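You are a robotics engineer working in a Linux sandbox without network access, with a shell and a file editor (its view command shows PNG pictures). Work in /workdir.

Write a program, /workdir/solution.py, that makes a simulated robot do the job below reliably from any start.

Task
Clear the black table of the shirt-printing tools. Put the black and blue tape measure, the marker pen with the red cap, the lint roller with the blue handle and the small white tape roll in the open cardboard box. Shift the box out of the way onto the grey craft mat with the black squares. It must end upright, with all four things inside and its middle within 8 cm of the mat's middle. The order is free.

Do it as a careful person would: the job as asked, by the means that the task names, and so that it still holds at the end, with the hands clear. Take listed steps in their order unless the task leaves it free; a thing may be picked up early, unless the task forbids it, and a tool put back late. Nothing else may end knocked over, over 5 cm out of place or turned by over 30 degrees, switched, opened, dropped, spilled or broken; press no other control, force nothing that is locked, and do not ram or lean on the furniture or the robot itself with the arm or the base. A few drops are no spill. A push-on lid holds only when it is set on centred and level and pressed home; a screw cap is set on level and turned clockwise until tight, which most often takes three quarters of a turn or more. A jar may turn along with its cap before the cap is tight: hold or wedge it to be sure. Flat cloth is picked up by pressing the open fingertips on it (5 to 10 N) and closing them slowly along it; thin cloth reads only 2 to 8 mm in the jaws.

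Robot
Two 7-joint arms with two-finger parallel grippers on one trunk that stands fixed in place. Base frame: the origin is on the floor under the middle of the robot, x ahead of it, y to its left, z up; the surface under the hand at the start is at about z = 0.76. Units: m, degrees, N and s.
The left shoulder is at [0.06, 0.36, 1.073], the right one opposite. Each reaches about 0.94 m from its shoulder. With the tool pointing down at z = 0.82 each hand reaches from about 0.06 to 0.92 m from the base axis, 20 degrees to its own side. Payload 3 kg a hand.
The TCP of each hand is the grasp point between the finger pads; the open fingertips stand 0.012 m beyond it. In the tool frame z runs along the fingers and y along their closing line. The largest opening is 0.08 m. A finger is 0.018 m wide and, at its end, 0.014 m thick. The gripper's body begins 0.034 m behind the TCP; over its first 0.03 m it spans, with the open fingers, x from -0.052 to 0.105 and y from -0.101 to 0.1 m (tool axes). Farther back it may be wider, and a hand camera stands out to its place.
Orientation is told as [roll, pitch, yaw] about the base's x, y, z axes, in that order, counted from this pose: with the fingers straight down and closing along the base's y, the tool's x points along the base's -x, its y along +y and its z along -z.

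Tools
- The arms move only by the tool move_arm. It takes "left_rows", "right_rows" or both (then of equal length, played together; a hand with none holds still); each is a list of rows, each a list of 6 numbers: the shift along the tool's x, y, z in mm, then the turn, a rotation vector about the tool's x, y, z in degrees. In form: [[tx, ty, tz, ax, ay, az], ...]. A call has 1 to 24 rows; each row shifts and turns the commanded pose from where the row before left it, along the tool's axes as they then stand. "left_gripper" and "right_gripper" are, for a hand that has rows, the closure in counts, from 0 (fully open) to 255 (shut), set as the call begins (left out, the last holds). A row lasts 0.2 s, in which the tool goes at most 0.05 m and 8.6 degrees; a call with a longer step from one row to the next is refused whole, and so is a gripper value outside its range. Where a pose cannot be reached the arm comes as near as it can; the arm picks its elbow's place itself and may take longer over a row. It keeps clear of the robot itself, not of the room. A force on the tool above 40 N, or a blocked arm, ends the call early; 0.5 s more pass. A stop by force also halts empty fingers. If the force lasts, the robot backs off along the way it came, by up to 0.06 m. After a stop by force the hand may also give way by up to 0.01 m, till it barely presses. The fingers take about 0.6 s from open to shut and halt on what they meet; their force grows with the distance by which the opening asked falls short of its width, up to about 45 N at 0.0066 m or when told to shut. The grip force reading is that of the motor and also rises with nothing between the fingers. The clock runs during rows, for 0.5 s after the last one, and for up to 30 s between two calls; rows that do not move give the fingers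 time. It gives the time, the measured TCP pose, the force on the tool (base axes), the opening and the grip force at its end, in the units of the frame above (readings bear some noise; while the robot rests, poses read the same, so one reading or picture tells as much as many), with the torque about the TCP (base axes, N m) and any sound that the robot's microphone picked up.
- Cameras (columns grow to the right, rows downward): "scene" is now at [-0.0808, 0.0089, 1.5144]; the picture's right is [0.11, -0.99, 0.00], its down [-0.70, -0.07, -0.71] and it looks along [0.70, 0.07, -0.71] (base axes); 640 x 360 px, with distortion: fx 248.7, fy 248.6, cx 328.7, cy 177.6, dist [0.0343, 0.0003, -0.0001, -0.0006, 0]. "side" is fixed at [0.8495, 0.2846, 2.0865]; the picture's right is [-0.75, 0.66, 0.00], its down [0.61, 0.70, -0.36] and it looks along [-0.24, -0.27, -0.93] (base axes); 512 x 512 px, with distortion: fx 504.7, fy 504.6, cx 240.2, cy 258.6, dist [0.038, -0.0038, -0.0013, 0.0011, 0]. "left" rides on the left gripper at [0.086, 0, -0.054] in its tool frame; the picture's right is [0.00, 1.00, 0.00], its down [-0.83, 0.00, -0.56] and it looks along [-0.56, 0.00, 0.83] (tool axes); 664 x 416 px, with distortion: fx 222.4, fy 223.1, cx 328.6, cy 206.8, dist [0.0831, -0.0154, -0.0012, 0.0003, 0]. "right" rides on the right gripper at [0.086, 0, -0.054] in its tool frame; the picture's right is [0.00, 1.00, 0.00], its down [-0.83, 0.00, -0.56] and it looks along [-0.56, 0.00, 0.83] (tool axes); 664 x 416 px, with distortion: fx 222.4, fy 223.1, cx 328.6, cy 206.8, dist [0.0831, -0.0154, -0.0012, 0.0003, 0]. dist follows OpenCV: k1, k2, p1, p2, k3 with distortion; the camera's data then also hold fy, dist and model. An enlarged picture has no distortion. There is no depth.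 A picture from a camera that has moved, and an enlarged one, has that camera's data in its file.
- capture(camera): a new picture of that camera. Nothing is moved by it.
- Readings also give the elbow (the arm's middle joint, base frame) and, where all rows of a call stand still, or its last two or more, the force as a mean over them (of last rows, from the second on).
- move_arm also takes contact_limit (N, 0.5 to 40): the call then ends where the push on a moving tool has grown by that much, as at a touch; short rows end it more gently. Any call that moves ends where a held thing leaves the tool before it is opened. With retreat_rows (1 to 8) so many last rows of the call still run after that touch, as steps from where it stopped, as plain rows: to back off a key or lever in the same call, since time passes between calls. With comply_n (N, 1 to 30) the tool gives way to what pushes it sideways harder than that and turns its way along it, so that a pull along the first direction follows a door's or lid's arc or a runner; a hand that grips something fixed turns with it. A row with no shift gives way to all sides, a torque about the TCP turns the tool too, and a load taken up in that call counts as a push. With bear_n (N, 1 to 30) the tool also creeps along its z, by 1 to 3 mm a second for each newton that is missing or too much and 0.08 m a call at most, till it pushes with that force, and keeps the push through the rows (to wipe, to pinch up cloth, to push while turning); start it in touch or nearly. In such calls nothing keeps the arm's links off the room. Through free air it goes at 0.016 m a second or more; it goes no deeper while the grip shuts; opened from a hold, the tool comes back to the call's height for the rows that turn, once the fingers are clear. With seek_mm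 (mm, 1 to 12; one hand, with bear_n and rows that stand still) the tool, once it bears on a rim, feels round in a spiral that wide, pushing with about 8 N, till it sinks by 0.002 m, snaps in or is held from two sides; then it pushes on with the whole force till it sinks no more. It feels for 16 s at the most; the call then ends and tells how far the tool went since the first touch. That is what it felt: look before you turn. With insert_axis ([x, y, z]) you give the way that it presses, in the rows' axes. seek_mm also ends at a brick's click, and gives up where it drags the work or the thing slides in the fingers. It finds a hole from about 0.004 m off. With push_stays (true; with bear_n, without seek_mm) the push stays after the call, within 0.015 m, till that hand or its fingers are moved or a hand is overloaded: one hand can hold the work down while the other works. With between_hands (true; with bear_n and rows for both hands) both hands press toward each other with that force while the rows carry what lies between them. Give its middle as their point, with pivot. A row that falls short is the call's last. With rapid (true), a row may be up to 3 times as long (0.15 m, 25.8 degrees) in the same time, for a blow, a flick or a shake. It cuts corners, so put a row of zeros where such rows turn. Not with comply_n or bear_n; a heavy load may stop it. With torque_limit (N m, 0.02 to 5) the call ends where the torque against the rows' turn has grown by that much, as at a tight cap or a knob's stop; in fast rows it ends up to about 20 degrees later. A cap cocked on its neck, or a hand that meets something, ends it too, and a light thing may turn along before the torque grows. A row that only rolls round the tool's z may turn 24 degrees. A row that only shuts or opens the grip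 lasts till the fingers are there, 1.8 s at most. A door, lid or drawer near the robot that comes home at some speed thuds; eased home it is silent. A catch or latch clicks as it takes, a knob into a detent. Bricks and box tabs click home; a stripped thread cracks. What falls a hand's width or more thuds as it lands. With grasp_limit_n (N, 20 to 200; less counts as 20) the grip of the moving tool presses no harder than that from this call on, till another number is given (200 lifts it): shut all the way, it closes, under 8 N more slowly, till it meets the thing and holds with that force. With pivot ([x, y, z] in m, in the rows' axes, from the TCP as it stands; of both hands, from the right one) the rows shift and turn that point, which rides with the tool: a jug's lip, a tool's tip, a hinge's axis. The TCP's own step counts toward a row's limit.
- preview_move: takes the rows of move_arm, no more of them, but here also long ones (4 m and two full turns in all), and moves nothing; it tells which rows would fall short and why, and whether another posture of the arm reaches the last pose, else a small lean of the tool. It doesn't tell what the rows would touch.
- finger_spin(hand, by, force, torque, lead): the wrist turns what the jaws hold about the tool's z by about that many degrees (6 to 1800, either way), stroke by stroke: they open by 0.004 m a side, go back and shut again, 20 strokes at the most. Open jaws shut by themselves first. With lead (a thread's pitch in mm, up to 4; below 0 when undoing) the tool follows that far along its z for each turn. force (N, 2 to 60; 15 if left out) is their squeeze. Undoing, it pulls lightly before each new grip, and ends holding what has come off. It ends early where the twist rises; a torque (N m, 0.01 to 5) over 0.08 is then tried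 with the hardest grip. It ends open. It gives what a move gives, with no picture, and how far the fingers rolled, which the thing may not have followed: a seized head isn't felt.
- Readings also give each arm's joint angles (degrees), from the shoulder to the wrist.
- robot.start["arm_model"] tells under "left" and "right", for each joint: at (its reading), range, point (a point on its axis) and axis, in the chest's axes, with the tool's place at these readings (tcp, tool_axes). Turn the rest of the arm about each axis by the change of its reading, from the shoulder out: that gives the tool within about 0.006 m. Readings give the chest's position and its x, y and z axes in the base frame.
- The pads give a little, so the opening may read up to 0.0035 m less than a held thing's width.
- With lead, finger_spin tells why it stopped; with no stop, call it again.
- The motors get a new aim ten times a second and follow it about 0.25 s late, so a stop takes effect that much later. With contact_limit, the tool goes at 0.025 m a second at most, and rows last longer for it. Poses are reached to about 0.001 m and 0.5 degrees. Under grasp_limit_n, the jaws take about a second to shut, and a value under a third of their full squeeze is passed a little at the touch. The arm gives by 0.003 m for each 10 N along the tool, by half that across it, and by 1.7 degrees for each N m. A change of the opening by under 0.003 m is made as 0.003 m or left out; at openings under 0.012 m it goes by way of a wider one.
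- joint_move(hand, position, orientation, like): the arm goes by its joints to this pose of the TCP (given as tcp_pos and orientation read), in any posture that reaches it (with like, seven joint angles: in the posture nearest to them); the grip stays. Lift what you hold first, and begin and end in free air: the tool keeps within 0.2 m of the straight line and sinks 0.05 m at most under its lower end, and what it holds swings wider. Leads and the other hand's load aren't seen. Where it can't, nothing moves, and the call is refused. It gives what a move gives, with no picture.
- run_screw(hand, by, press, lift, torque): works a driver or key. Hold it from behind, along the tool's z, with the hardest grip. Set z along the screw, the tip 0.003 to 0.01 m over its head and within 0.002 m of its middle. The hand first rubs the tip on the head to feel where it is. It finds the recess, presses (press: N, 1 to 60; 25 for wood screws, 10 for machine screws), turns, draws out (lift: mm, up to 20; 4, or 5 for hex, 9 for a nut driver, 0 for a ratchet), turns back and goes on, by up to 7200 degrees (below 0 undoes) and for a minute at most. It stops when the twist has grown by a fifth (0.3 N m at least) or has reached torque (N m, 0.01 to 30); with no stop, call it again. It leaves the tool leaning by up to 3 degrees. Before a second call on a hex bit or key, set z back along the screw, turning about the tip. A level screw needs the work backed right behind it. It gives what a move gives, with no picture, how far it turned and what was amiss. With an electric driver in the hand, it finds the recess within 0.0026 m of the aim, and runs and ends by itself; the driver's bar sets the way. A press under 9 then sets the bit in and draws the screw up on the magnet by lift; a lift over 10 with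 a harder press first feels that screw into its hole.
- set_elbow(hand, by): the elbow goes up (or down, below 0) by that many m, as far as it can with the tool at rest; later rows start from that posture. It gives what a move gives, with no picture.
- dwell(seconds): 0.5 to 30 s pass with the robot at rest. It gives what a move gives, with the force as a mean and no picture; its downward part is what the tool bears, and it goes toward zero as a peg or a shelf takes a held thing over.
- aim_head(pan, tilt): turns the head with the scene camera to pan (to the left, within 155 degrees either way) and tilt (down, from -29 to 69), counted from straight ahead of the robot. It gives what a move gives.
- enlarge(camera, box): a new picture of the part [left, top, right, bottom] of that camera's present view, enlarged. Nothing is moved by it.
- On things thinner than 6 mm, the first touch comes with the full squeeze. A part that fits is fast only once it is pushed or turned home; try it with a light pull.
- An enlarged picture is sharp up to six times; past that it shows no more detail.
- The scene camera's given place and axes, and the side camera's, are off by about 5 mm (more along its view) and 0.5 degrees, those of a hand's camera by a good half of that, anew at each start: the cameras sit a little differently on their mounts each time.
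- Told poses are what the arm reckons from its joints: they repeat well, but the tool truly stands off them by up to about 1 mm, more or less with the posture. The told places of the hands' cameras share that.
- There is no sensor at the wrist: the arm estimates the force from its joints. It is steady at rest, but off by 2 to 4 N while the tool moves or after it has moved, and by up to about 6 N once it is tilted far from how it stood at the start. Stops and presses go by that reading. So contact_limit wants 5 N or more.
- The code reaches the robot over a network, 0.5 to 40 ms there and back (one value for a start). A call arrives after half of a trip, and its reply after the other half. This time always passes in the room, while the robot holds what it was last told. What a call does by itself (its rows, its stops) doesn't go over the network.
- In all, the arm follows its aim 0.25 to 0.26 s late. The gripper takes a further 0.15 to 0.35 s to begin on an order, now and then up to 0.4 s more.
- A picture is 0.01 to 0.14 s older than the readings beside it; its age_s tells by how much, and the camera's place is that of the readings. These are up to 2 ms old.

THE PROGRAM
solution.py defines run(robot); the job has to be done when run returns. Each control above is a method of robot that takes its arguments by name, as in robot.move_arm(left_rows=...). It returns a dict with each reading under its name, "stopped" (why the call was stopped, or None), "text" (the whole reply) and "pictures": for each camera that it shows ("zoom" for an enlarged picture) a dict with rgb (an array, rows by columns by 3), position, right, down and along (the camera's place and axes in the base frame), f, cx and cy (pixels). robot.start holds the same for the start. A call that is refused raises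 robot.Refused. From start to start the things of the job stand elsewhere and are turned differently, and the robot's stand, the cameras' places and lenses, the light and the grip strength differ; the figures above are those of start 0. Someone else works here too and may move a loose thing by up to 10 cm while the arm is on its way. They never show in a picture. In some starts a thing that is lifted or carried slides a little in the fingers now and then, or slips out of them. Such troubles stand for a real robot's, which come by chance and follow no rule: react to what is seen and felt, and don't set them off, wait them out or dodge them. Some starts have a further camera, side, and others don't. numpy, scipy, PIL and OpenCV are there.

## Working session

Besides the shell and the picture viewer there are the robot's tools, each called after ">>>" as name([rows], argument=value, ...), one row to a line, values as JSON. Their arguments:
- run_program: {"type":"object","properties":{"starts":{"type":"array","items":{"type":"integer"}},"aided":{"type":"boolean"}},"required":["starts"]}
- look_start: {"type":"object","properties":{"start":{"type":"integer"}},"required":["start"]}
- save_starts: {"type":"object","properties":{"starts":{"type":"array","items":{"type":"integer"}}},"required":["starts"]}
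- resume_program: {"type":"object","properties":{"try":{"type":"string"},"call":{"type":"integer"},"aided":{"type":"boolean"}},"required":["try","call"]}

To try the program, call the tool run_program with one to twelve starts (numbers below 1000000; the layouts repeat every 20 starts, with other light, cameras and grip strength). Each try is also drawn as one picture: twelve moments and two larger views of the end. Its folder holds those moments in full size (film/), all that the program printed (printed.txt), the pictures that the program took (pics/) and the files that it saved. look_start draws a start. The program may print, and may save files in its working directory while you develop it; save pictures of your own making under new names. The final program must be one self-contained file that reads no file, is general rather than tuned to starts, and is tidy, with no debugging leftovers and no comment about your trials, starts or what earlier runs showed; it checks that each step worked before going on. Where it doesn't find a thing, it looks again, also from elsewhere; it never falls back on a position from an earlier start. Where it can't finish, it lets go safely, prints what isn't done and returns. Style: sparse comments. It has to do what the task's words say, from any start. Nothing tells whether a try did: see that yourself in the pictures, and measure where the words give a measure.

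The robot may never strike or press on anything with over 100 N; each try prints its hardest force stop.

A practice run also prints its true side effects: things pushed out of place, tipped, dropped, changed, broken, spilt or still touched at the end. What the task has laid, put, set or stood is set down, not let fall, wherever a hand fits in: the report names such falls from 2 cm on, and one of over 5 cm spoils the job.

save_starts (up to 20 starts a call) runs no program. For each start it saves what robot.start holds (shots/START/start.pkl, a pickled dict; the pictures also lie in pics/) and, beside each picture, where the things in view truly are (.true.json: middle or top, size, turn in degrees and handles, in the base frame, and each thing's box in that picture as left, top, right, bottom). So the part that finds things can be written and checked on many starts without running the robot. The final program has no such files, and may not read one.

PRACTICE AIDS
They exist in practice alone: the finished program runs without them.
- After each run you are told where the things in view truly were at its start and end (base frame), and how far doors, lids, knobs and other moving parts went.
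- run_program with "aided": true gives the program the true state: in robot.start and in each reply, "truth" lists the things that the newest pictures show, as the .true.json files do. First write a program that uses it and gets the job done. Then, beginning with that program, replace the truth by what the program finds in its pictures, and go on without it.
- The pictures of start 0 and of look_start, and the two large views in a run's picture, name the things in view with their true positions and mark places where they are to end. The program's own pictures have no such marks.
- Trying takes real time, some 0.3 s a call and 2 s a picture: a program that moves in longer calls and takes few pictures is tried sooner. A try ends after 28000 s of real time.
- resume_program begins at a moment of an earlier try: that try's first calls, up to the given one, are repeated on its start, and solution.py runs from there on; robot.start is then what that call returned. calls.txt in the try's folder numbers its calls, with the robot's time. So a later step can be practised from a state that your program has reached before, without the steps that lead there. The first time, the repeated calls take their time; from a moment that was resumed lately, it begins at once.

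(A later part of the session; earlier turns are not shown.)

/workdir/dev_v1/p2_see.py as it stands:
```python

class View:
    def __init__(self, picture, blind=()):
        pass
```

```bash
cd /workdir; cat dev/p2_see.py
```

```text
# ---------------------------------------------------------------- seeing

CAMERA_IN_HAND = np.array([-0.086, 0, 0.054])
WHITE, RED, BLUE, GREY, DARK = range(1, 6)


def rod(*sections, axis=0, sides=14):
    """Points round an axis; each section is a place along it and the radius there."""
    turns = np.arange(sides) * 2 * np.pi / sides
    points = [[along, radius * np.cos(turn), radius * np.sin(turn)] for along, radius in sections for turn in turns]
    return np.roll(points, axis, 1)


def block(xs, ys, zs):
    return np.array(list(itertools.product(xs, ys, zs)))


MARKER_TAIL = rod((-0.0675, 0.007), (-0.06, 0.008))
# Each thing as convex parts of one colour.
PARTS = {
    RING: [(GREY, rod((-0.009, 0.025), (0.009, 0.025), axis=2)), (WHITE, rod((0.009, 0.025), axis=2)),
           (DARK, rod((0.0091, 0.0125), axis=2))],
    MARKER: [(RED, rod((0.018, 0.009), (0.0675, 0.008))), (WHITE, rod((-0.06, 0.008), (0.017, 0.0085))),
             (RED, MARKER_TAIL)],
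    ROLLER: [(WHITE, rod((0.006, 0.026), (0.107, 0.026))), (BLUE, rod((0.107, 0.018), (0.109, 0.018))),
             (BLUE, rod((-0.02, 0.01), (0.006, 0.0145))), (BLUE, rod((-0.108, 0.009), (-0.07, 0.013), (-0.02, 0.01)))],
    MEASURE: [(DARK, np.vstack([rod((-0.0155, 0.0335), (0.0155, 0.0335), axis=1),
                                block((-0.033, 0.034), (-0.0155, 0.0155), (-0.033,))])),
              (BLUE, rod((0.0155, 0.0265), (0.019, 0.0265), axis=1)),
              (BLUE, rod((-0.0155, 0.0265), (-0.019, 0.0265), axis=1)),
              (DARK, block((-0.009, 0.01), (0.02,), (-0.02, 0.025))),
              (DARK, block((-0.02, 0.018), (-0.0192,), (-0.007, 0.007))),
              (BLUE, block((-0.008, 0.008), (-0.007, 0.007), (0.0325, 0.0385)) @ rotation(pitch=45).T)],
}
POINTS = {name: np.vstack([points for _, points in parts]) for name, parts in PARTS.items()}


def part_order(points, eye):
    """Sorts the parts of a thing from behind its middle to before it."""
    middle = points.mean(0)
    return np.linalg.norm(middle) * (1 if eye @ middle > (points @ middle).min() else -1)


def fill(canvas, pixels, value):
    cv2.fillConvexPoly(canvas, cv2.convexHull(np.int32(np.round(pixels * 16))), value, shift=4)


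def grown(mask, radius):
    return cv2.dilate(mask.astype(np.uint8), np.ones((2 * radius + 1,) * 2, np.uint8)) > 0


class View:
    """A hand camera's picture, without distortion, and where in it the hand and its load are not in the way."""

    def __init__(self, picture, arm):
        self.camera = Pose(picture['position'] + arm.frame.R @ arm.camera_shift,
                           np.column_stack([picture[key] for key in ('right', 'down', 'along')]))
        self.lens = np.array([[picture['f'], 0, picture['cx']], [0, picture['fy'], picture['cy']], [0, 0, 1]])
        distortion = np.array(picture['dist'], float)
        self.rgb = cv2.undistort(picture['rgb'].astype(np.float32), self.lens, distortion)
        self.shape = self.rgb.shape[:2]
        blank = cv2.undistort(np.ones(self.shape, np.float32), self.lens, distortion) < 0.99
        finger = [[(0, -0.012), (0.014, -0.012), (0, 0.008), (0.027, 0.008)],
                  [(0.004, 0.008), (0.027, 0.008), (0.004, 0.036), (0.045, 0.036)]]
        hand = [arm.frame.apply([[x, side * (arm.width / 2 + out), z] for out, z in part for x in (-0.01, 0.01)])
                for part in finger for side in (-1, 1)]
        load = [(arm.frame @ arm.load.pose).apply(points) for _, points in PARTS[arm.load.name]] if arm.load else []
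        self.clear = ~(grown(blank | self.covered(hand), 4) | grown(self.covered(load), 16))

    def project(self, points):
        rays = (np.asarray(points) - self.camera.p) @ self.camera.R @ self.lens.T
        return rays[..., :2] / np.maximum(rays[..., 2:], 0.004)

    def pixels_for(self, length, point):
        return int(length * self.lens[0, 0] / np.linalg.norm(point - self.camera.p))

    def on_level(self, pixel, z):
        ray = self.camera.R @ np.linalg.solve(self.lens, [*pixel, 1])
        return self.camera.p + ray * (z - self.camera.p[2]) / min(ray[2], -0.05)

    def covered(self, bodies):
        canvas = np.zeros(self.shape, np.uint8)
        for points in bodies:
            fill(canvas, self.project(points), 1)
        return canvas > 0

    def draw(self, name, pose, canvas, corner=0):
        eye = pose.inverse().apply(self.camera.p)
        for colour, points in sorted(PARTS[name], key=lambda part: part_order(part[1], eye)):
            fill(canvas, self.project(pose.apply(points)) - corner, colour)
        return canvas

    def sample(self, image, points):
        """The image's values at these rows of points; 0 where they are out of view."""
        return cv2.remap(image.astype(np.float32), self.project(points).astype(np.float32), None, cv2.INTER_LINEAR)


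def level_grid(xs, ys, z, step):
    return np.stack(np.meshgrid(np.arange(*xs, step), np.arange(*ys, step), [z], indexing='ij'), -1)[:, :, 0]


# The corners of the box's rim, of the flaps that hang outside its walls, and of its bottom.
BOX_BODY = np.vstack([outline(BOX_RIM, BOX_HEIGHT, 1), outline([0.114, 0.125], 0.068, 1),
                      outline([0.095, 0.144], 0.068, 1), outline(BOX_WALL, 0, 1)])


def box_body(box):
    return box.apply(BOX_BODY)


def box_pose(x, y, yaw, rise=0.0, roll=0.0, pitch=0.0):
    axes = rotation(roll, pitch, yaw)
    return Pose((x, y, TABLE + rise + np.abs(axes[2, :2]) @ BOX_WALL), axes)


def box_guesses(view, brown, step=0.005):
    """The x, y and yaw at which a rim best parts brown from not brown."""
    grid = level_grid((0.1, 1.25), (-0.6, 0.8), RIM, step)
    near = np.linalg.norm(grid - view.camera.p, axis=2) < 3.5 * (view.camera.p[2] - RIM)
    level = view.sample(np.clip(2 * brown - 1.6, -1, 1) * view.clear, grid) * near
    offsets, found = level_grid((-0.19, 0.191), (-0.19, 0.191), 0, step), []
    for yaw in range(-90, 90, 5):
        outside = (np.abs(offsets @ rotation(yaw=yaw))[..., :2] - BOX_RIM).max(2)
        kernel = 0.15 * (outside < 0) - np.sign(outside) * (np.abs(outside) < 0.018)
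        _, score, _, (column, row) = cv2.minMaxLoc(cv2.filter2D(level, -1, kernel, borderType=cv2.BORDER_CONSTANT))
        found.append((score, *grid[row, column, :2], yaw))
    return [guess[1:] for guess in sorted(found)[-3:]]


def box_edges(view, card, box, reach):
    """Points of the box's outline in its own frame; for each, its normal in the view, and the pixel and
    the height of the strongest step out of cardboard along that normal."""
    corners = view.project(box_body(box))
    hull = cv2.convexHull(np.float32(corners), returnPoints=False)[:, 0]
    points, normals = [], []
    for a, b in zip(hull, np.roll(hull, -1)):
        side = np.linspace(BOX_BODY[a], BOX_BODY[b], int(np.linalg.norm(BOX_BODY[a] - BOX_BODY[b]) / 0.005) + 2)[2:-2]
        dx, dy = (corners[b] - corners[a]) / np.linalg.norm(corners[b] - corners[a])
        points += list(side)
        normals += [(dy, -dx)] * len(side)
    points, normals, offsets = np.array(points), np.array(normals), np.arange(-reach - 2, reach + 2.1, 0.5)
    pixels = np.float32(view.project(box.apply(points))[:, None] + normals[:, None] * offsets[:, None])
    brown, light, clear = np.moveaxis(cv2.remap(card, pixels, None, cv2.INTER_LINEAR), 2, 0)
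    steps = (brown[:, :-8] - brown[:, 8:]) * (clear[:, :-8] * clear[:, 8:] > 0.99)
    steps += np.clip(0.15 * (light[:, :-8] - light[:, 8:]), 0, np.maximum(2 * steps, 0))
    shown = clear[:, len(offsets) // 2] > 0.99
    return points[shown], normals[shown], pixels[shown, 4 + steps[shown].argmax(1)], steps[shown].max(1)


def fit_box(view, card, start, lean=()):
    """How well the box's outline is borne out near the start, and box_pose's values there."""
    values = np.array(start, float)
    stiffness = np.array([0, 0, 0, 500, 0.4, 0.4])[:len(values)]
    for reach in (0.02, 0.012, 0.007, 0.005):
        box = box_pose(*values, *lean)
        points, normals, aims, steps = box_edges(view, card, box, view.pixels_for(reach, at_height(box.p, RIM)) + 2)
        sureness, strength = np.where(points[:, 2] > BOX_HEIGHT - 0.001, 1, 0.35), np.clip(steps - 0.2, 0, 1)

        def misfit(trial):
            return sureness * ((view.project(box_pose(*trial, *lean).apply(points)) - aims) * normals).sum(1)

        values = least_squares(lambda trial: np.r_[strength * misfit(trial), stiffness * trial], values,
                               loss='soft_l1', x_scale='jac', max_nfev=15).x
    borne = (steps > 0.3) & (np.abs(misfit(values)) < 2.5)
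    on_ends = np.argmax(np.abs(points[:, :2]) - BOX_RIM, 1) == 1
    support = min(borne[on_ends].sum(), borne[~on_ends].sum()) / (7 if len(lean) else 12)
    possible = abs(values[3]) < 0.02 and values[0] > 0.25
    return borne.sum() / max(len(borne), 1) * min(support, 1) * possible, [*values, *lean]


def see_box(view, expected=None):
    """The box's pose, or None. It may lean on something that lies under it."""
    red, green, blue = np.moveaxis(np.sqrt(cv2.GaussianBlur(view.rgb, (3, 3), 0.6) + 10), 2, 0)
    brown = np.minimum(red - blue - np.percentile((red - blue)[view.clear], 25), 1.6)
    card = np.float32(np.dstack([brown, green, view.clear]))
    starts = box_guesses(view, brown)
    if expected:
        lean = Rotation.from_matrix(expected.R).as_euler('xyz', degrees=True)[:2]
        fits = [fit_box(view, card, (*start, 0), lean) for start in starts + [(*expected.p[:2], expected.yaw)]]
    else:
        fits = [fit_box(view, card, (*start, 0, 0, 0)) for start in starts]
    score, values = max(fits, key=lambda fit: fit[0])
    if not expected and np.hypot(*values[4:]) < 4:
        values = fit_box(view, card, values[:4], (0, 0))[1]
    SCORES['tilted'] = score, values; SCORES['box'] = score, box_pose(*values[:2], wrap(values[2], 180), 0, *values[4:]); SCORES['card'] = card, box_pose(*values)
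    return box_pose(*values[:2], wrap(values[2], 180), 0, *values[4:]) if score > 0.65 else None


def see_mat(view, box, step=0.006):
    """The middle of the grey mat with its black squares, or None."""
    grid = level_grid((0.3, 1.4), (-0.6, 0.8), TABLE + 0.002, step)
    shown = np.float32(view.sample(view.clear & ~view.covered([box_body(box)] if box else []), grid) > 0.99)
    light = view.sample(np.log(view.rgb[..., 1] + 10) - 4.5, grid) * shown
    offsets, found = level_grid((-0.42, 0.421), (-0.42, 0.421), 0, step), []

    def total(image, kernel):
        return cv2.filter2D(image, -1, np.float32(kernel), borderType=cv2.BORDER_CONSTANT)

    for yaw in range(-45, 46, 5):
        local = np.abs(offsets @ rotation(yaw=yaw))[..., :2]
        out, beyond = local.max(2), (local - MAT_HALF).max(2)
        region = beyond < 0.025
        black = region & ((beyond > 0) | ((out < 0.145) & ((out - 0.023) % 0.048 < 0.025)))
        area = total(shown, region) + 1
        mean, share = total(light, region) / area, total(shown, black) / area
        spread = np.sqrt(np.abs((total(light ** 2, region) / area - mean ** 2 + 0.01) * (share * (1 - share) + 0.01)))
        match = (share * mean - total(light, black) / area) / spread * (area > 0.25 * region.sum())
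        _, score, _, (column, row) = cv2.minMaxLoc(match)
        found.append((score, *grid[row, column, :2]))
    score, x, y = max(found)
    SCORES['mat'] = score, x, y
    return np.array([x, y]) if score > 0.6 else None


# The ways that each thing can rest, the usual one first; yaws is the span of turns that look different.
Stance = collections.namedtuple('Stance', 'height roll pitch yaws', defaults=(0, 0, 360))
STANCES = {RING: [Stance(0.009, yaws=1)], MARKER: [Stance(0.009)], ROLLER: [Stance(0.026)],
           MEASURE: [Stance(0.033), Stance(0.018, roll=90), Stance(0.018, roll=-90),
                     Stance(0.034, pitch=100), Stance(0.034, pitch=-100)]}
# The patch that gives a thing away: its colour, its place along the thing, and its inner and outer radius.
CLUES = {RING: (WHITE, 0, 0.011, 0.024), MARKER: (RED, 0.043, 0, 0.014), ROLLER: (BLUE, -0.05, 0, 0.025),
         MEASURE: (BLUE, 0, 0, 0.016)}
LEAST_CONTRAST = {WHITE: 0.45, RED: 0.3, BLUE: 0.25}
LEAST_SHARE = {RING: 0.85, MARKER: 0.6, ROLLER: 0.6, MEASURE: 1.0}
LEAST_LIKENESS = 0.73
PAD = 90


class Ground:
    """The table, or the box's floor, as far as one view shows it."""

    def __init__(self, view, box, inside, dark):
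        self.view, self.box, self.inside = view, box, inside
        self.z = FLOOR if inside else TABLE
        if inside:
            self.shown = view.clear & view.covered([box.apply(outline(BOX_INNER, BOX_HEIGHT, 1))])
        else:
            self.shown = view.clear & ~grown(view.covered([box_body(box)]), 2)
        rgb = cv2.GaussianBlur(view.rgb, (3, 3), 0.6) * (dark.mean() / dark)
        red, green, blue = np.moveaxis(np.log(rgb + (6 if inside else 15)), 2, 0)
        self.tints = {WHITE: np.maximum(np.minimum(np.minimum(red, green), blue), 0 if inside else np.log(dark.mean() + 15)),
                      RED: np.clip(red - np.maximum(green, blue) - np.abs(green - blue), 0.1, 0.7),
                      BLUE: np.clip(blue - (red + green) / 2, -0.2 if inside else 0.05, 0.7)}

    def bears(self, points):
        local = np.abs(self.box.inverse().apply(points)[..., :2])
        in_sight = np.linalg.norm(points - self.view.camera.p, axis=-1) < 1.9 * (self.view.camera.p[2] - self.z)
        return in_sight & (np.all(local < BOX_INNER, -1) == self.inside)

    def resting(self, stance, x, y, yaw):
        return Pose((x, y, self.z + stance.height), rotation(stance.roll, stance.pitch, yaw))

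    def drawing(self, name, pose):
        """The window of the view round the thing in this pose, its colours drawn there, and the window's margin."""
        view = self.view
        pixels = view.project(pose.apply(POINTS[name]))
        margin = np.clip(view.pixels_for(0.012, pose.p), 5, 14)
        low = np.clip(pixels.min(0) - margin, 0, np.array(view.shape[::-1]) - 2).astype(int)
        high = np.clip(pixels.max(0) + margin, low + 2, view.shape[::-1]).astype(int)
        drawn = view.draw(name, pose, np.zeros((high - low)[::-1], np.uint8), low)
        return np.s_[low[1]:high[1], low[0]:high[0]], drawn, margin

    def agreement(self, colour, part, window, counted):
        """How well the colour in the counted pixels of the window goes with this drawn part."""
        part = cv2.GaussianBlur(np.float32(part), (5, 5), 1)
        expected, found = part[counted], self.tints[colour][window][counted]
        if expected.sum() < 20 or expected.std() < 0.05:
            return 0.0
        contrast = np.mean((expected - expected.mean()) * found) / expected.var()
        return contrast * expected.std() / (found.std() + 1e-3) * np.clip(contrast / LEAST_CONTRAST[colour], 0, 1)

    def likeness(self, name, pose):
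        """How well the colours of the thing in this pose go with those in the view; at most 1."""
        window, drawn, margin = self.drawing(name, pose)
        shown, fits = self.shown[window], {}
        for colour in {colour for colour, _ in PARTS[name]} & set(self.tints):
            part = (drawn == colour) + 0.5 * (drawn == GREY)
            if part[shown].sum() <= 0.4 * part.sum():
                return 0.0
            fits[colour] = self.agreement(colour, part, window, grown(drawn, margin) & shown)
        if name in (RING, MARKER) and not self.inside:
            # On paper or on the mat, white stands out only against the ring's hole or the marker's two red ends.
            others = np.isin(drawn, (DARK, RED))
            within = self.agreement(WHITE, ~others, window, (others | (drawn == WHITE)) & shown)
            if name == MARKER:
                within *= min(0.5 + 2 * self.view.sample(self.tints[RED], pose.apply([MARKER_TAIL])).max(), 1)
            fits[WHITE] = max(fits[WHITE], 0.92 * within)
        return float(np.mean(list(fits.values())) + min(fits.values())) / 2

    def clues(self, name, count=5, step=0.004):
        """The places that look most like the thing's telling patch."""
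        colour, _, inner, outer = CLUES[name]
        grid = level_grid((0.2, 1.15), (-0.65, 0.8), self.z + STANCES[name][0].height + 0.006, step)
        shown = self.view.sample(self.shown, grid)
        tint = self.view.sample(self.tints[colour] * self.shown, grid)
        radius = np.linalg.norm(level_grid((-0.048, 0.05), (-0.048, 0.05), 0, step), axis=2)

        def mean(kernel):
            return cv2.filter2D(tint, -1, np.float32(kernel)) / (cv2.filter2D(shown, -1, np.float32(kernel)) + 0.01)

        patch, rest = mean((radius >= inner) & (radius <= outer)), mean((radius > outer + 0.004) & (radius < outer + 0.02))
        strength = patch - rest
        if inner:
            hole, dimmest = mean(radius < inner), cv2.erode(tint, np.uint8(np.abs(radius - 0.018) < 0.002))
            strength = np.maximum(patch - np.maximum(rest, hole), dimmest - hole)
        strength *= (shown > 0.5) * self.bears(grid)
        peaks = (strength == cv2.dilate(strength, np.ones((13, 13)))) & (strength > LEAST_CONTRAST[colour] / 15)
        return list(grid[peaks][np.argsort(-strength[peaks])[:count]])

    def aligned(self, name, stance, yaw, clue, tint):
        """The x, y and yaw of the thing when it is shifted to where its telling colour is strongest near the clue."""
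        colour, along = CLUES[name][:2]
        pose = self.resting(stance, *(clue - along * rotation(yaw=yaw)[:, 0])[:2], yaw)
        (rows, cols), drawn, _ = self.drawing(name, pose)
        reach = min(self.view.pixels_for(0.004 if name == RING else 0.045, clue), PAD)
        near = tint[rows.start + PAD - reach:rows.stop + PAD + reach, cols.start + PAD - reach:cols.stop + PAD + reach]
        shift = np.subtract(cv2.minMaxLoc(cv2.matchTemplate(near, np.float32(drawn == colour), cv2.TM_CCOEFF))[3], reach)
        return (*(pose.p + self.view.on_level(self.view.project(clue) + shift, clue[2]) - clue)[:2], yaw)

    def refined(self, name, stance, start):
        """The best likeness and pose near the start; a thing that is largely hidden or rests oddly counts for less."""
        steps = np.array([0.004, 0.004, 10])
        simplex = np.vstack([np.zeros(3), np.eye(3)]) + np.divide(start, steps)
        best = minimize(lambda x: -self.likeness(name, self.resting(stance, *(x * steps))), simplex[0], method='Nelder-Mead',
                        options={'initial_simplex': simplex, 'xatol': 0.1, 'fatol': 0.002, 'maxfev': 120})
        pose = self.resting(stance, *(best.x * steps))
        share = self.view.sample(self.shown, pose.apply([POINTS[name]])).mean()
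        trust = min(share / LEAST_SHARE[name], 1) * (1 if stance == STANCES[name][0] else 0.92)
        return -best.fun * trust * self.bears(pose.p), pose

    def find(self, name, expected):
        """The best likeness and pose of the thing on this ground; it counts for more where it is expected."""
        results, clues, tint = [(0.0, None)], self.clues(name), self.tints[CLUES[name][0]]
        if expected and self.bears(expected.p):
            clues.append(expected.apply([CLUES[name][1], 0, 0]))
        if not clues or not self.shown.any():
            return results[0]
        plain = np.median(tint[self.shown])
        tint = np.pad(np.where(self.shown, tint, plain), PAD, constant_values=plain).astype(np.float32)
        for stance in STANCES[name]:
            starts = [self.aligned(name, stance, yaw, clue, tint) for clue in clues for yaw in range(0, stance.yaws, 15)]
            rated = sorted((self.likeness(name, self.resting(stance, *start)), start) for start in starts)
            for start in [start for likeness, start in rated[-3:] if likeness > 0.2]:
                likeness, pose = self.refined(name, stance, start)
                results.append((likeness + 0.1 * bool(expected and np.linalg.norm(pose.p - expected.p) < 0.015), pose))
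            if max(likeness for likeness, _ in results) > 0.9:
                break
        return max(results, key=lambda result: result[0])


def see_things(view, box, expected):
    """The poses of the things that the view shows, on the table or in the box."""
    table = view.clear & ~view.covered([box_body(box)]) & (view.rgb.max(2) < 110)
    dark = np.median(view.rgb[table], 0) + 1 if table.sum() > 5000 else np.full(3, 40.0)
    grounds = [Ground(view, box, inside, dark) for inside in (False, True)]
    seen = {}
    for name in (ROLLER, MARKER, RING, MEASURE):
        likeness, pose = max((ground.find(name, expected.get(name)) for ground in grounds), key=lambda result: result[0])
        SCORES[name] = likeness, pose
        if likeness > LEAST_LIKENESS:
            seen[name] = pose
            for ground in grounds:
                ground.shown &= ~grown(view.draw(name, pose, np.zeros(view.shape, np.uint8)), 2)
    return seen
SCORES = {}
```

```bash
cd /workdir; cat dev/p3_job.py
```

```text
# ---------------------------------------------------------------- arms

# The wrist may be this near to the shoulder and this far from it; beyond, the hand has to lean.
WRIST_SPAN = (0.235, 0.7)
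LEANS = sorted((0.004 * abs(roll) + 0.0015 * abs(pitch), roll, pitch)
               for roll in range(-14, 15, 7) for pitch in range(-24, 37, 6))
USUAL_POSTURE = [0, -48, 0, 149, 0, 78, 0]
# The table ends at a wall to the left of the mat; higher up, a window sill juts out of it.
MAT_TO_WALL, SILL_DEPTH, SILL_Z = 0.6, 0.05, 0.93
Load = collections.namedtuple('Load', 'name pose width grasp')


class Arm:
    def __init__(self, robot, name, side):
        self.robot, self.name, self.side = robot, name, side
        self.shoulder = np.add(robot.start['arm_model'][name]['point'][0], robot.start['chest position'])
        self.home = np.array([0.36, 0.42 * side, 1.14])
        self.load = None
        self.camera_shift = np.zeros(3)
        self.wall = np.inf
        self.read(robot.start)
        self.pos, self.angles = self.read_pos, self.read_angles

    def read(self, reply):
        self.read_pos = np.array(reply[self.name + '_tcp_pos'])
        self.read_angles = np.array(reply[self.name + '_orientation'])
        self.width = reply[self.name + '_grip_width']
        self.joints = reply[self.name + '_joint angles']

    @property
    def frame(self):
        return Pose(self.read_pos, rotation(*self.read_angles))

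    def wrist_span(self, frame):
        x, y, z = frame.inverse().apply(self.shoulder)
        return np.hypot(np.hypot(x, y) - 0.088, z - 0.207)

    def past_wall(self, frame):
        """How far the hand or the wrist would go into the wall or its sill."""
        _, y, z = frame.apply(np.outer([0.034, 0.1, 0.25], [0, 0, 1])).T
        return max(np.max(y + [0.115, 0.115, 0.08] + SILL_DEPTH * (z > SILL_Z)) - self.wall, 0)

    def reaches(self, frame, heights):
        clear_of_other_arm = self.side * frame.p[1] > -0.15 or frame.p[0] > 0.55
        return clear_of_other_arm and all(WRIST_SPAN[0] <= self.wrist_span(pose) <= WRIST_SPAN[1]
                                          and not self.past_wall(pose) for pose in map(frame.backed_to, heights))

    def within_reach(self, point, angles=(0, 0, 0)):
        frame = Pose(point, rotation(*angles))
        outward = at_height(frame.p - self.shoulder, 0) / flat_distance(frame.p, self.shoulder)
        for _ in range(8):
            span = self.wrist_span(frame)
            frame.p += outward * (np.clip(span, *WRIST_SPAN) - span)
            frame.p[1] -= self.past_wall(frame)
        return frame.p

    def wrist_yaw(self, point, yaw):
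        """The same yaw, counted as the wrist's range allows it at that point, or None."""
        middle = heading(point - self.shoulder) - 45 * self.side
        turn = wrap(yaw - middle)
        return middle + turn if abs(turn) < 145 else None

    def send(self, rows, **options):
        reply = self.robot.move_arm(**{self.name + '_rows': rows}, **options)
        # If the load has slipped out, the fingers need a moment to shut and show it.
        self.read(self.robot.dwell(seconds=0.6) if reply['stopped'] and self.load else reply)
        return not reply['stopped']

    def follow(self, path, length, angles, step, touch, opening):
        """Moves along path(0..1) and turns on the way; False if it was stopped or fell short."""
        angles = self.angles if angles is None else np.array(angles, float)
        count = int(np.ceil(max(length / step, np.linalg.norm(angles - self.angles) / 7.5, 1)))
        points, turns = [path(k / count) for k in range(count + 1)], np.linspace(self.angles, angles, count + 1)
        axes = [rotation(*turn) @ TOOL_DOWN for turn in turns]
        rows = [np.r_[1000 * axes[k].T @ (points[k + 1] - points[k]),
                      Rotation.from_matrix(axes[k].T @ axes[k + 1]).as_rotvec(degrees=True)].tolist()
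                for k in range(count)]
        options = {} if touch is None else {'contact_limit': touch}
        if opening is not None:
            options[self.name + '_gripper'] = self.counts(opening)
        for first in range(0, count, 24):
            last = min(first + 24, count)
            free = self.send(rows[first:last], **options)
            self.pos, self.angles = points[last], turns[last]
            lag = wrap(self.read_angles - self.angles)
            if not free or np.linalg.norm(self.read_pos - self.pos) > 0.005 or np.abs(lag).max() > 2.5:
                self.pos, self.angles = self.read_pos, self.angles + lag
                return False
        return True

    def move(self, goal, angles=None, step=0.04, touch=None, opening=None):
        start, shift = self.pos, goal - self.pos
        return self.follow(lambda share: start + share * shift, np.linalg.norm(shift), angles, step, touch, opening)

    def to_height(self, z, **options):
        """Moves along the fingers to that height."""
        return self.move(Pose(self.pos, rotation(*self.angles)).backed_to(z).p, **options)

    def take_posture(self, point, angles, like):
        try:
            self.read(self.robot.joint_move(hand=self.name, position=point.tolist(),
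                                            orientation=wrap(angles).tolist(), like=like))
        except self.robot.Refused:
            return False
        self.pos, self.angles = self.read_pos, angles + wrap(self.read_angles - angles)
        return True

    def untwist(self):
        """A twisted upper arm would go on to swing the elbow out towards the wall."""
        _, shoulder, twist, elbow, _, wrist, roll = self.joints
        if abs(twist) > 32:
            bearing = -self.side * heading(self.pos - self.shoulder)
            self.take_posture(self.pos, self.angles, [bearing, shoulder, 0, elbow, 0, wrist, roll])

    def swing(self, goal, angles, opening):
        """Rises above the box and swings round the shoulder to the goal, or as near as the arm reaches."""
        if self.pos[2] < TRAVEL_Z - 0.02 and not self.to_height(TRAVEL_Z, step=0.03):
            return False
        self.untwist()
        start, end = [np.array([np.hypot(x, y), np.arctan2(y, x), z])
                      for x, y, z in (self.pos - self.shoulder, self.within_reach(goal, angles) - self.shoulder)]

        def arc(share):
            radius, bearing, z = start + share * (end - start)
            return self.shoulder + [radius * np.cos(bearing), radius * np.sin(bearing), z]

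        length = np.linalg.norm((end - start) * [1, max(start[0], end[0]), 1])
        return self.follow(arc, length, angles, 0.04, None, opening)

    def travel(self, goal, angles, opening=None):
        """As swing; an arm that falls short is brought into its usual posture and tries once more."""
        if self.swing(goal, angles, opening):
            return True
        if (self.load and not self.still_holds()) or self.pos[2] < TRAVEL_Z - 0.02:
            return False
        return self.take_posture(self.home, np.zeros(3), USUAL_POSTURE) and self.swing(goal, angles, opening)

    @staticmethod
    def counts(opening):
        return int(round(255 * np.clip(1 - opening / FULL_OPENING, 0, 1)))

    def grip(self, opening):
        self.send([[0.0] * 6], **{self.name + '_gripper': self.counts(opening)})
        if self.width < min(opening, FULL_OPENING) - 0.004:
            self.send([[0.0] * 6] * 3)

    def still_holds(self):
        if self.load and self.width < self.load.width / 2:
            self.load = None
        return self.load is not None

    def park(self):
        if np.linalg.norm(self.pos - self.home) > 0.02:
            self.travel(self.home, (0, 0, 0))

    def put_back(self):
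        """Sets the load down where it was taken from; it is held on to if it does not get down there."""
        grasp = self.load.grasp
        if self.travel(grasp.frame.backed_to(TRAVEL_Z).p, grasp.angles):
            self.move(grasp.frame.p, step=0.005, touch=8)
            if self.pos[2] < grasp.frame.p[2] + 0.02:
                self.grip(grasp.opening)
                self.load = None


# ---------------------------------------------------------------- the job

ROLLER_ANGLE = 46.5
# The hand's angle to the box and its share of the play, across and along, at each thing's usual place.
USUAL_PLACE = {RING: (-30, (1, 1)), MARKER: (0, (1, -1)), ROLLER: (-ROLLER_ANGLE, (0, 1)), MEASURE: (180, (-1, -1))}
# The flat things are then pushed to the box's ends, from the first share to the second.
SWEEP = {RING: ((-1, -1), (1, 1)), MARKER: ((-1, 1), (-1, -1))}
# Points that the camera is brought over to see the table.
NEAR_TABLE = [(0.365, 0.26), (0.365, -0.24)]
WHOLE_TABLE = [(0.33, 0.0), (0.6, 0.45), (0.33, 0.5), (0.33, -0.48), (0.8, 0.3), (0.6, -0.3)]
BOX_GRIP_DEPTH = 0.027
BOX_LIFT = 0.035


class Job:
    def __init__(self, robot):
        self.robot = robot
        self.left, self.right = self.arms = Arm(robot, 'left', 1), Arm(robot, 'right', -1)
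        self.mat = self.box = None
        self.loose = {}
        self.packed = {}
        self.failed = collections.defaultdict(list)

    def use(self, arm):
        for other in self.arms:
            if other is not arm:
                other.park()
        return arm

    def free_arm_for(self, point):
        free = [arm for arm in self.arms if not arm.still_holds()]
        return self.use(min(free, key=lambda arm: flat_distance(point, arm.shoulder) - 0.06 * arm.side))

    # ---- looking

    def look(self, arm):
        return View(self.robot.capture(camera=arm.name)['pictures'][arm.name], arm)

    def look_over(self, point, facing_robot=False):
        """A view from straight above the point, or from as near as the arm gets."""
        arm = self.free_arm_for(point)
        angles = (0, 25, 0)
        if facing_robot or point[0] > 0.55:
            angles = (0, 14, arm.side * max(-180, arm.side * heading(point - arm.shoulder[:2]) - 185))
        arm.travel(at_height(point, 1.17) - rotation(*angles) @ CAMERA_IN_HAND, angles, opening=FULL_OPENING)
        return self.look(arm)

    def note_things(self, view, names):
        """Takes in where this view shows the named things; gives the names of those that it shows."""
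        expected = {**self.loose, **{name: self.box @ local for name, local in self.packed.items()}}
        seen = {name: pose for name, pose in see_things(view, self.box, expected).items() if name in names}
        for name, pose in seen.items():
            local = self.box.inverse() @ pose
            if np.all(np.abs(local.p[:2]) < BOX_INNER) and pose.p[2] < RIM:
                self.packed[name] = local
                self.loose.pop(name, None)
            else:
                self.loose[name] = pose
                self.packed.pop(name, None)
        return set(seen)

    def missing(self, names=ORDER):
        return [name for name in names if name not in self.loose and name not in self.packed]

    def unpacked(self):
        return [name for name in ORDER if name not in self.packed]

    def survey(self, points=NEAR_TABLE):
        for point in points:
            self.note_things(self.look_over(point), ORDER)

    def search(self, names=ORDER):
        """Looks in and round the box and all over the table until none of these things is missing."""
        beside = [(-0.2, 0), (0, 0), (0, 0.22), (0, -0.22), (0.15, 0), (0.05, 0.08), (-0.05, -0.08)]
        for point in [self.box.p[:2] + offset for offset in beside] + NEAR_TABLE + WHOLE_TABLE:
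            if self.missing(names):
                self.note_things(self.look_over(point), self.unpacked())

    def find_mat(self):
        for arm, position, yaw in ((self.left, (0.62, 0.14, 1.15), 0), (self.right, (0.6, -0.1, 1.2), 20),
                                   (self.left, (0.55, 0.35, 1.25), -20)):
            self.use(arm).travel(position, (0, 0, yaw), opening=FULL_OPENING)
            view = self.look(arm)
            self.box = self.box or see_box(view)
            mat = see_mat(view, self.box)
            if mat is not None:
                self.mat = mat
                self.left.wall = min(self.left.wall, mat[1] + MAT_TO_WALL)
                return
        raise GiveUp('the mat was not found')

    def find_box(self):
        """Measures the box from above, after a search if it is not where it was."""
        for point in ([self.box.p[:2]] if self.box else []) + [(0.5, 0.1), (0.7, 0.1)] + NEAR_TABLE + WHOLE_TABLE:
            for _ in range(3):
                view = self.look_over(point, facing_robot=True)
                box = see_box(view)
                if box is None:
                    break
                self.box = box
                if flat_distance(box.p, point) < 0.04:
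                    return view
                point = box.p[:2]
        raise GiveUp('the box was not found')

    def adjust_camera(self, arm):
        """Sights the box from opposite sides; the two places differ by twice the camera's offset on its mount."""
        sighted = []
        for yaw in sorted((0, -180 * arm.side), key=lambda yaw: abs(yaw - arm.angles[2])):
            point = at_height(self.box.p, BOX_VIEW_Z) + rotation(yaw=yaw) @ [0.027, 0, 0]
            if not self.use(arm).travel(point, (0, 0, yaw), opening=FULL_OPENING):
                return
            sighted.append(see_box(self.look(arm), self.box))
        if all(sighted) and flat_distance(sighted[0].p, sighted[1].p) < 0.022:
            shift = at_height(sighted[0].p - sighted[1].p, 0) / 2
            arm.camera_shift = arm.camera_shift + arm.frame.R.T @ shift
            self.box = Pose(sighted[1].p + shift, sighted[1].R)

    # ---- shifting the box

    def obstacles(self, but=None):
        return [columns(name, pose) for name, pose in self.loose.items() if name != but]

    def box_route(self, start, end):
        """The way points of the box's middle, a short step apart, and how high it has to be carried."""
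        def way_by(corner):
            return np.vstack([np.linspace(a, b, int(flat_distance(a, b) / 0.06) + 2)[1:]
                              for a, b in ((start, corner), (corner, end))])

        tall = [thing for thing in self.obstacles() if thing[:, 2].max() > TABLE + BOX_LIFT - 0.01]
        least = min(gap_beside_box(start, tall) - 0.002, 0.015)
        for corner in ((start + end) / 2, np.array([end[0], start[1]]), np.array([start[0], end[1]])):
            way = np.vstack([np.linspace(start, corner, 10), np.linspace(corner, end, 10)])
            if min(gap_beside_box(point, tall) for point in way) >= least:
                return way_by(corner), BOX_LIFT
        return way_by((start + end) / 2), np.vstack(tall)[:, 2].max() - TABLE + 0.02

    def take_box(self, arm):
        """Grips the box by the middle of its near wall."""
        for z in (TRAVEL_Z, RIM + 0.03):
            tcp = self.box.apply([-BOX_WALL[0] - 0.001, 0, BOX_HEIGHT - BOX_GRIP_DEPTH])
            angles = (0, 0, self.box.yaw - 90 * arm.side)
            above = arm.within_reach(at_height(tcp, z + tcp[2] + BOX_GRIP_DEPTH - RIM))
< truncated lines 311-327 >
...est = RIM - BOX_GRIP_DEPTH + 0.001
        going = arm.to_height(rest + lift, step=0.01)
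        for point in way:
            tcp = arm.within_reach(at_height(point + to_wall, rest + lift))
            going = going and arm.width > firm and arm.move(tcp, (0, 0, -90 * arm.side), step=0.02)
        if arm.width > 0.003:
            arm.to_height(rest, step=0.003, touch=8)
        self.box = Pose.level(at_height(arm.pos[:2] - to_wall, TABLE), 0)

    def bring_box(self, goal, tolerance):
        for _ in range(10):
            arm = self.free_arm_for(self.box.p)
            if self.take_box(arm):
                self.carry_box(arm, goal)
            arm.grip(0.07)
            view = self.find_box()
            if flat_distance(self.box.p, goal) < tolerance:
                return view
        raise GiveUp('the box could not be shifted')

    def loading_spot(self, names, least_shift=0.0):
        """The clear place for the box, near the mat's edge, at which most of these things can be loaded."""
        usual = np.array([self.mat[0] - MAT_HALF[0] - 0.04, 0.02])
        offsets = sorted(itertools.product(np.arange(-2, 5) * 0.04, np.arange(-4, 7) * 0.04), key=np.linalg.norm)
        best = (), None
        for spot in usual + np.array(offsets):
            box = Pose.level(at_height(spot, TABLE), 0)
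            if (spot[1] < self.mat[1] - 0.27 or gap_beside_box(spot, self.obstacles()) < 0.025
                    or not any(self.can_load(arm, box) for arm in self.arms)
                    or flat_distance(spot, self.box.p) < least_shift):
                continue
            loadable = tuple(any(grasp.gap > 0.008 for grasp in self.grasps(name, box, [])) for name in names)
            if best[1] is None or loadable > best[0]:
                best = loadable, spot
            if all(loadable):
                break
        if best[1] is None:
            raise GiveUp('there is no room for the box')
        return best[1]

    # ---- picking up

    @staticmethod
    def can_load(arm, box):
        return flat_distance(box.p, arm.shoulder) < 0.745

    def grasps(self, name, box, others, arms=None):
        """Every grasp that an arm can make and then bring into this box, with the least lean."""
        pose, obstacles = self.loose[name], [box_columns(box)]
        for arm in [arm for arm in arms or self.arms if self.can_load(arm, box)]:
            for hold, (spare, dearer) in itertools.product(holds(name, pose), ((0.03, 0), (0.014, 0.02))):
                yaw = arm.wrist_yaw(pose.p, hold.yaw)
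                if yaw is None:
                    continue
                opening = min(hold.width + spare, FULL_OPENING)
                hand, point = hand_columns(opening), Pose.level(pose.p, yaw).apply([hold.ahead, 0, 0])
                for lean_cost, roll, pitch in LEANS:
                    frame = Pose(point, rotation(roll, pitch, yaw))
                    lowest = (frame.apply(hand[:, :3])[:, 2] - hand[:, 3] * np.sin(np.radians(frame.tilt))).min()
                    up = max(hold.up, TABLE + 0.002 - lowest)
                    frame = frame.backed_to(point[2] + up)
                    if up < hold.up + 0.006 and arm.reaches(frame, np.linspace(frame.p[2], TRAVEL_Z, 7)):
                        gap = min(clearance(hand, frame.backed_to(z), obstacles) for z in (frame.p[2], RIM - 0.05))
                        if gap > 0.002:
                            gap = min(gap, clearance(hand, frame, others), 0.012)
                            cost = hold.cost + dearer + lean_cost + 5 * (up - hold.up) - 8 * gap
                            yield Grasp(arm, frame, (roll, pitch, yaw), hold.width, opening, gap, cost)
                        break

    def plan_grasp(self, name, ready_arm=None):
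        """The best grasp, or None; an arm that is ready over the thing turns as little as it can."""
        def cost(grasp):
            arm, yaw = grasp.arm, grasp.angles[2]
            turn = abs(yaw - arm.angles[2]) / 2e3 if ready_arm else abs(yaw + 30 * arm.side) / 2e4
            across = max(0, 0.1 - arm.side * grasp.frame.p[1]) - 0.08 * arm.side
            repeats = sum(old.arm is arm and flat_distance(old.frame.p, grasp.frame.p) < 0.01
                          and abs(old.angles[2] - yaw) < 20 for old in self.failed[name])
            return grasp.cost + turn + 0.5 * across + 0.04 * repeats

        grasps = self.grasps(name, self.box, self.obstacles(but=name), ready_arm and [ready_arm])
        return min(grasps, key=cost, default=None)

    def sight_grasp(self, arm, name):
        """Looks afresh at the thing under the hand and plans anew; None if it is gone or hemmed in."""
        if name not in self.note_things(self.look(arm), list(self.loose)):
            del self.loose[name]
        return self.plan_grasp(name, arm) if name in self.loose else None

    def pick(self, name, grasp):
        arm = self.use(grasp.arm)
        if not arm.camera_shift.any():
            self.adjust_camera(arm)
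        # Seen from the side, a thing shows more of itself than from straight above.
        sides = grasp.frame.backed_to(TRAVEL_Z).apply([[0, -0.08, 0], [0, 0.08, 0]])
        aside = min(sides, key=lambda point: abs(flat_distance(point, arm.shoulder) - 0.5))
        arm.travel(at_height(aside, TRAVEL_Z), grasp.angles, opening=FULL_OPENING)
        grasp = self.sight_grasp(arm, name)
        if grasp is None:
            return False
        hover = grasp.frame.p[2] + 0.07
        if not (arm.travel(grasp.frame.backed_to(TRAVEL_Z).p, grasp.angles, opening=grasp.opening)
                and arm.to_height(hover, step=0.03)):
            return False
        planned_for, fresh = self.loose[name], self.sight_grasp(arm, name)
        if fresh is None:
            return False
        if flat_distance(fresh.frame.p, grasp.frame.p) < 0.025 and np.abs(fresh.angles - arm.angles).max() < 20:
            grasp = fresh
        elif flat_distance(planned_for.p, self.loose[name].p) < 0.008:
            self.loose[name] = planned_for
        else:
            return False
        if not arm.move(grasp.frame.backed_to(hover).p, grasp.angles, opening=grasp.opening):
            return False
        if not arm.move(grasp.frame.p, step=0.005, touch=10):
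            if arm.pos[2] > grasp.frame.p[2] + 0.004:
                return False
            arm.to_height(arm.pos[2] + 0.003)
        in_hand = Pose(arm.read_pos, rotation(0, *arm.read_angles[1:])).inverse() @ self.loose[name]
        in_hand.p[1] = 0
        arm.grip(0)
        if abs(arm.width - grasp.width) > 0.007:
            arm.grip(grasp.opening)
            return False
        del self.loose[name]
        arm.load = Load(name, in_hand, arm.width, grasp)
        arm.to_height(TRAVEL_Z, step=0.025)
        return True

    # ---- packing

    def in_box(self, xy, z):
        return at_height(self.box.apply(at_height(xy, 0)), z)

    def plan_place(self, arm, blocked):
        """The hand's angle to the box and the TCP's spot in it that leave the load most room, or None."""
        name = arm.load.name
        load = columns(name, arm.load.pose, -1)
        moving = np.vstack([hand_columns(arm.load.width + 0.008), load])
        z = FLOOR - TABLE - min(load[:, 2].min(), -0.012)
        obstacles = [columns(other, pose) for other, pose in self.packed.items()]
        angles = (-ROLLER_ANGLE, ROLLER_ANGLE) if name == ROLLER else (-30, -15, 0, 15, 30)
        best = -np.inf, None
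        for angle in (angle + flip for angle in angles for flip in (0, 180)):
            room, yaw = Room(moving, angle), arm.wrist_yaw(self.box.p, self.box.yaw + angle)
            if yaw is None or room.play.min() < -0.002:
                continue
            for share in itertools.product((-1, 0, 1), repeat=2):
                spot = at_height(room.spot(share), z)
                if not (arm.reaches(Pose.level(self.in_box(spot, 0), 0), [FLOOR, RIM - 0.05])
                        and arm.reaches(Pose.level(self.in_box(room.middle, 0), 0), [RIM + 0.06])):
                    continue
                usual = (angle, share) == USUAL_PLACE[name]
                frame = Pose.level(spot, angle)
                worth = min(clearance(moving, frame, obstacles), 0.008) - propped_height(moving, frame, obstacles)
                worth += 0.008 * usual + 0.1 * min(room.play.min(), 0.008) - 0.01 * blocked.count(angle)
                if worth > best[0]:
                    best = worth, Place(angle, yaw, room, spot, usual)
        return best[1]

    def lower_into_box(self, arm, place, tries):
        """Brings the load down on the floor of the box, or after some tries on what lies there already."""
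        middle, angles = place.room.middle, (0, 0, place.yaw)
        if arm.load.name == ROLLER:
            # The roller passes the rim more lengthwise than the hand behind it can.
            entry = (0, 0, place.yaw + np.sign(wrap(place.angle, 180)) * 12)
            if not (arm.move(self.in_box(middle, RIM + 0.06), entry) and arm.to_height(RIM - 0.022, step=0.005, touch=8)):
                return False
        if not arm.move(self.in_box(middle, min(arm.pos[2], RIM + 0.07)), angles):
            return False
        if not arm.to_height(RIM - 0.05, step=0.005, touch=8):
            if arm.pos[2] > RIM - 0.01 or not arm.still_holds():
                return False
            arm.to_height(arm.pos[2] + 0.007)
        if not arm.move(self.in_box(place.spot, arm.pos[2]), step=0.01):
            return False
        # A load that was taken aslant meets the floor early and is then pressed level.
        rest = FLOOR + arm.load.grasp.frame.p[2] - TABLE
        if not arm.to_height(rest, step=0.004, touch=8) and arm.pos[2] > rest + 0.008 and arm.still_holds():
            arm.to_height(rest, step=0.002, touch=8)
        return arm.pos[2] < min(rest + 0.03 + 0.008 * tries, RIM - 0.042)

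    def sweep(self, arm, angle, start, end):
        """Pushes a flat thing to the box's end with the back of a finger, to leave the middle free."""
        room = Room(hand_columns(0), angle)
        over, low = FLOOR + 0.04, FLOOR + 0.0165
        if arm.to_height(over) and arm.move(self.in_box(room.spot(start), over), step=0.01, opening=0):
            arm.grip(0)
            if arm.to_height(low, step=0.004, touch=8) and arm.move(self.in_box(room.spot(end), low), step=0.005, touch=12):
                arm.grip(0.07)

    def set_down(self, arm, place, tries):
        name = arm.load.name
        if self.lower_into_box(arm, place, tries) and arm.still_holds():
            self.packed[name] = self.box.inverse() @ arm.frame @ arm.load.pose
            arm.grip(arm.load.width + 0.012)
            arm.load = None
            if place.usual and name in SWEEP:
                self.sweep(arm, place.angle, *SWEEP[name])
        if arm.pos[2] < RIM - 0.045:
            arm.to_height(RIM - 0.05, step=0.015)
            arm.move(self.in_box(place.room.middle, RIM - 0.05), step=0.01)
        arm.to_height(TRAVEL_Z, step=0.025)

    def stow(self, arm):
        blocked = []
        for _ in range(7):
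            if not arm.still_holds():
                break
            place = self.plan_place(arm, blocked)
            if place is None:
                self.bring_box(self.loading_spot([]), 0.03)
                continue
            over = self.in_box(place.room.middle, BOX_VIEW_Z)
            if not (self.use(arm).travel(over, (0, 0, place.yaw)) and arm.still_holds()):
                continue
            box = see_box(self.look(arm), self.box)
            if box is None or flat_distance(box.p, self.box.p) > 0.02:
                self.find_box()
                continue
            self.box = box
            place = self.plan_place(arm, blocked) or place
            self.set_down(arm, place, len(blocked))
            blocked.append(place.angle)
        if arm.still_holds():
            self.use(arm).put_back()
        if arm.still_holds():
            raise GiveUp('a thing could not be set down')
        arm.travel(at_height(arm.pos, BOX_VIEW_Z), (0, 0, arm.angles[2]), opening=FULL_OPENING)
        view = self.look(arm)
        self.box = see_box(view, self.box) or self.box
        self.note_things(view, ORDER)

    def load_next(self):
        """One step towards an empty table; False if none is left to take."""
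        names = sorted(self.loose, key=lambda name: (len(self.failed[name]) // 3, ORDER.index(name)))
        for least_gap in (-0.001, -np.inf):
            for name in names:
                grasp = self.plan_grasp(name)
                if grasp is None:
                    spot = self.loading_spot([name] + [other for other in names if other != name], least_shift=0.03)
                    if any(self.grasps(name, Pose.level(at_height(spot, TABLE), 0), [])):
                        self.bring_box(spot, 0.02)
                        return True
                elif grasp.gap > least_gap:
                    if self.pick(name, grasp):
                        self.stow(grasp.arm)
                    else:
                        self.failed[name].append(grasp)
                    return True
        return False

    def pack(self):
        for _ in range(2):
            for _ in range(30):
                self.search()
                if not self.load_next():
                    break
            if not self.missing():
                return
            # What is still missing may be hidden by the box.
            self.bring_box(self.loading_spot([], least_shift=0.15), 0.05)

    def deliver(self):
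        """Shifts the box to the middle of the mat; gives a view of it there."""
        self.find_mat()
        self.find_box()
        for _ in range(3):
            view = self.bring_box(self.mat, 0.05)
            mat = see_mat(view, self.box)
            if mat is None or flat_distance(self.box.p, mat) < 0.06:
                return view
            self.mat = mat
        raise GiveUp('the box did not get to the middle of the mat')

    def do(self):
        self.find_mat()
        self.find_box()
        self.survey()
        # The tall things could be in the box's way; the flat ones may lie under it.
        self.search([ROLLER, MEASURE])
        for _ in range(2):
            spot = self.loading_spot([name for name in ORDER if name in self.loose])
            self.note_things(self.bring_box(spot, 0.03), ORDER)
            self.pack()
            if len(self.note_things(self.deliver(), ORDER)) < len(ORDER):
                self.survey([spot] + NEAR_TABLE)
            if not self.loose:
                return

    def let_go(self):
        for arm in self.arms:
            if arm.still_holds():
                self.use(arm).put_back()
            arm.park()


def run(robot):
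    job = Job(robot)
    try:
        job.do()
    except (GiveUp, robot.Refused) as reason:
        print('Not done: the box is not on the mat;', reason)
    for name in job.unpacked():
        print('Not done: the', name, 'is not in the box')
    job.let_go()
```

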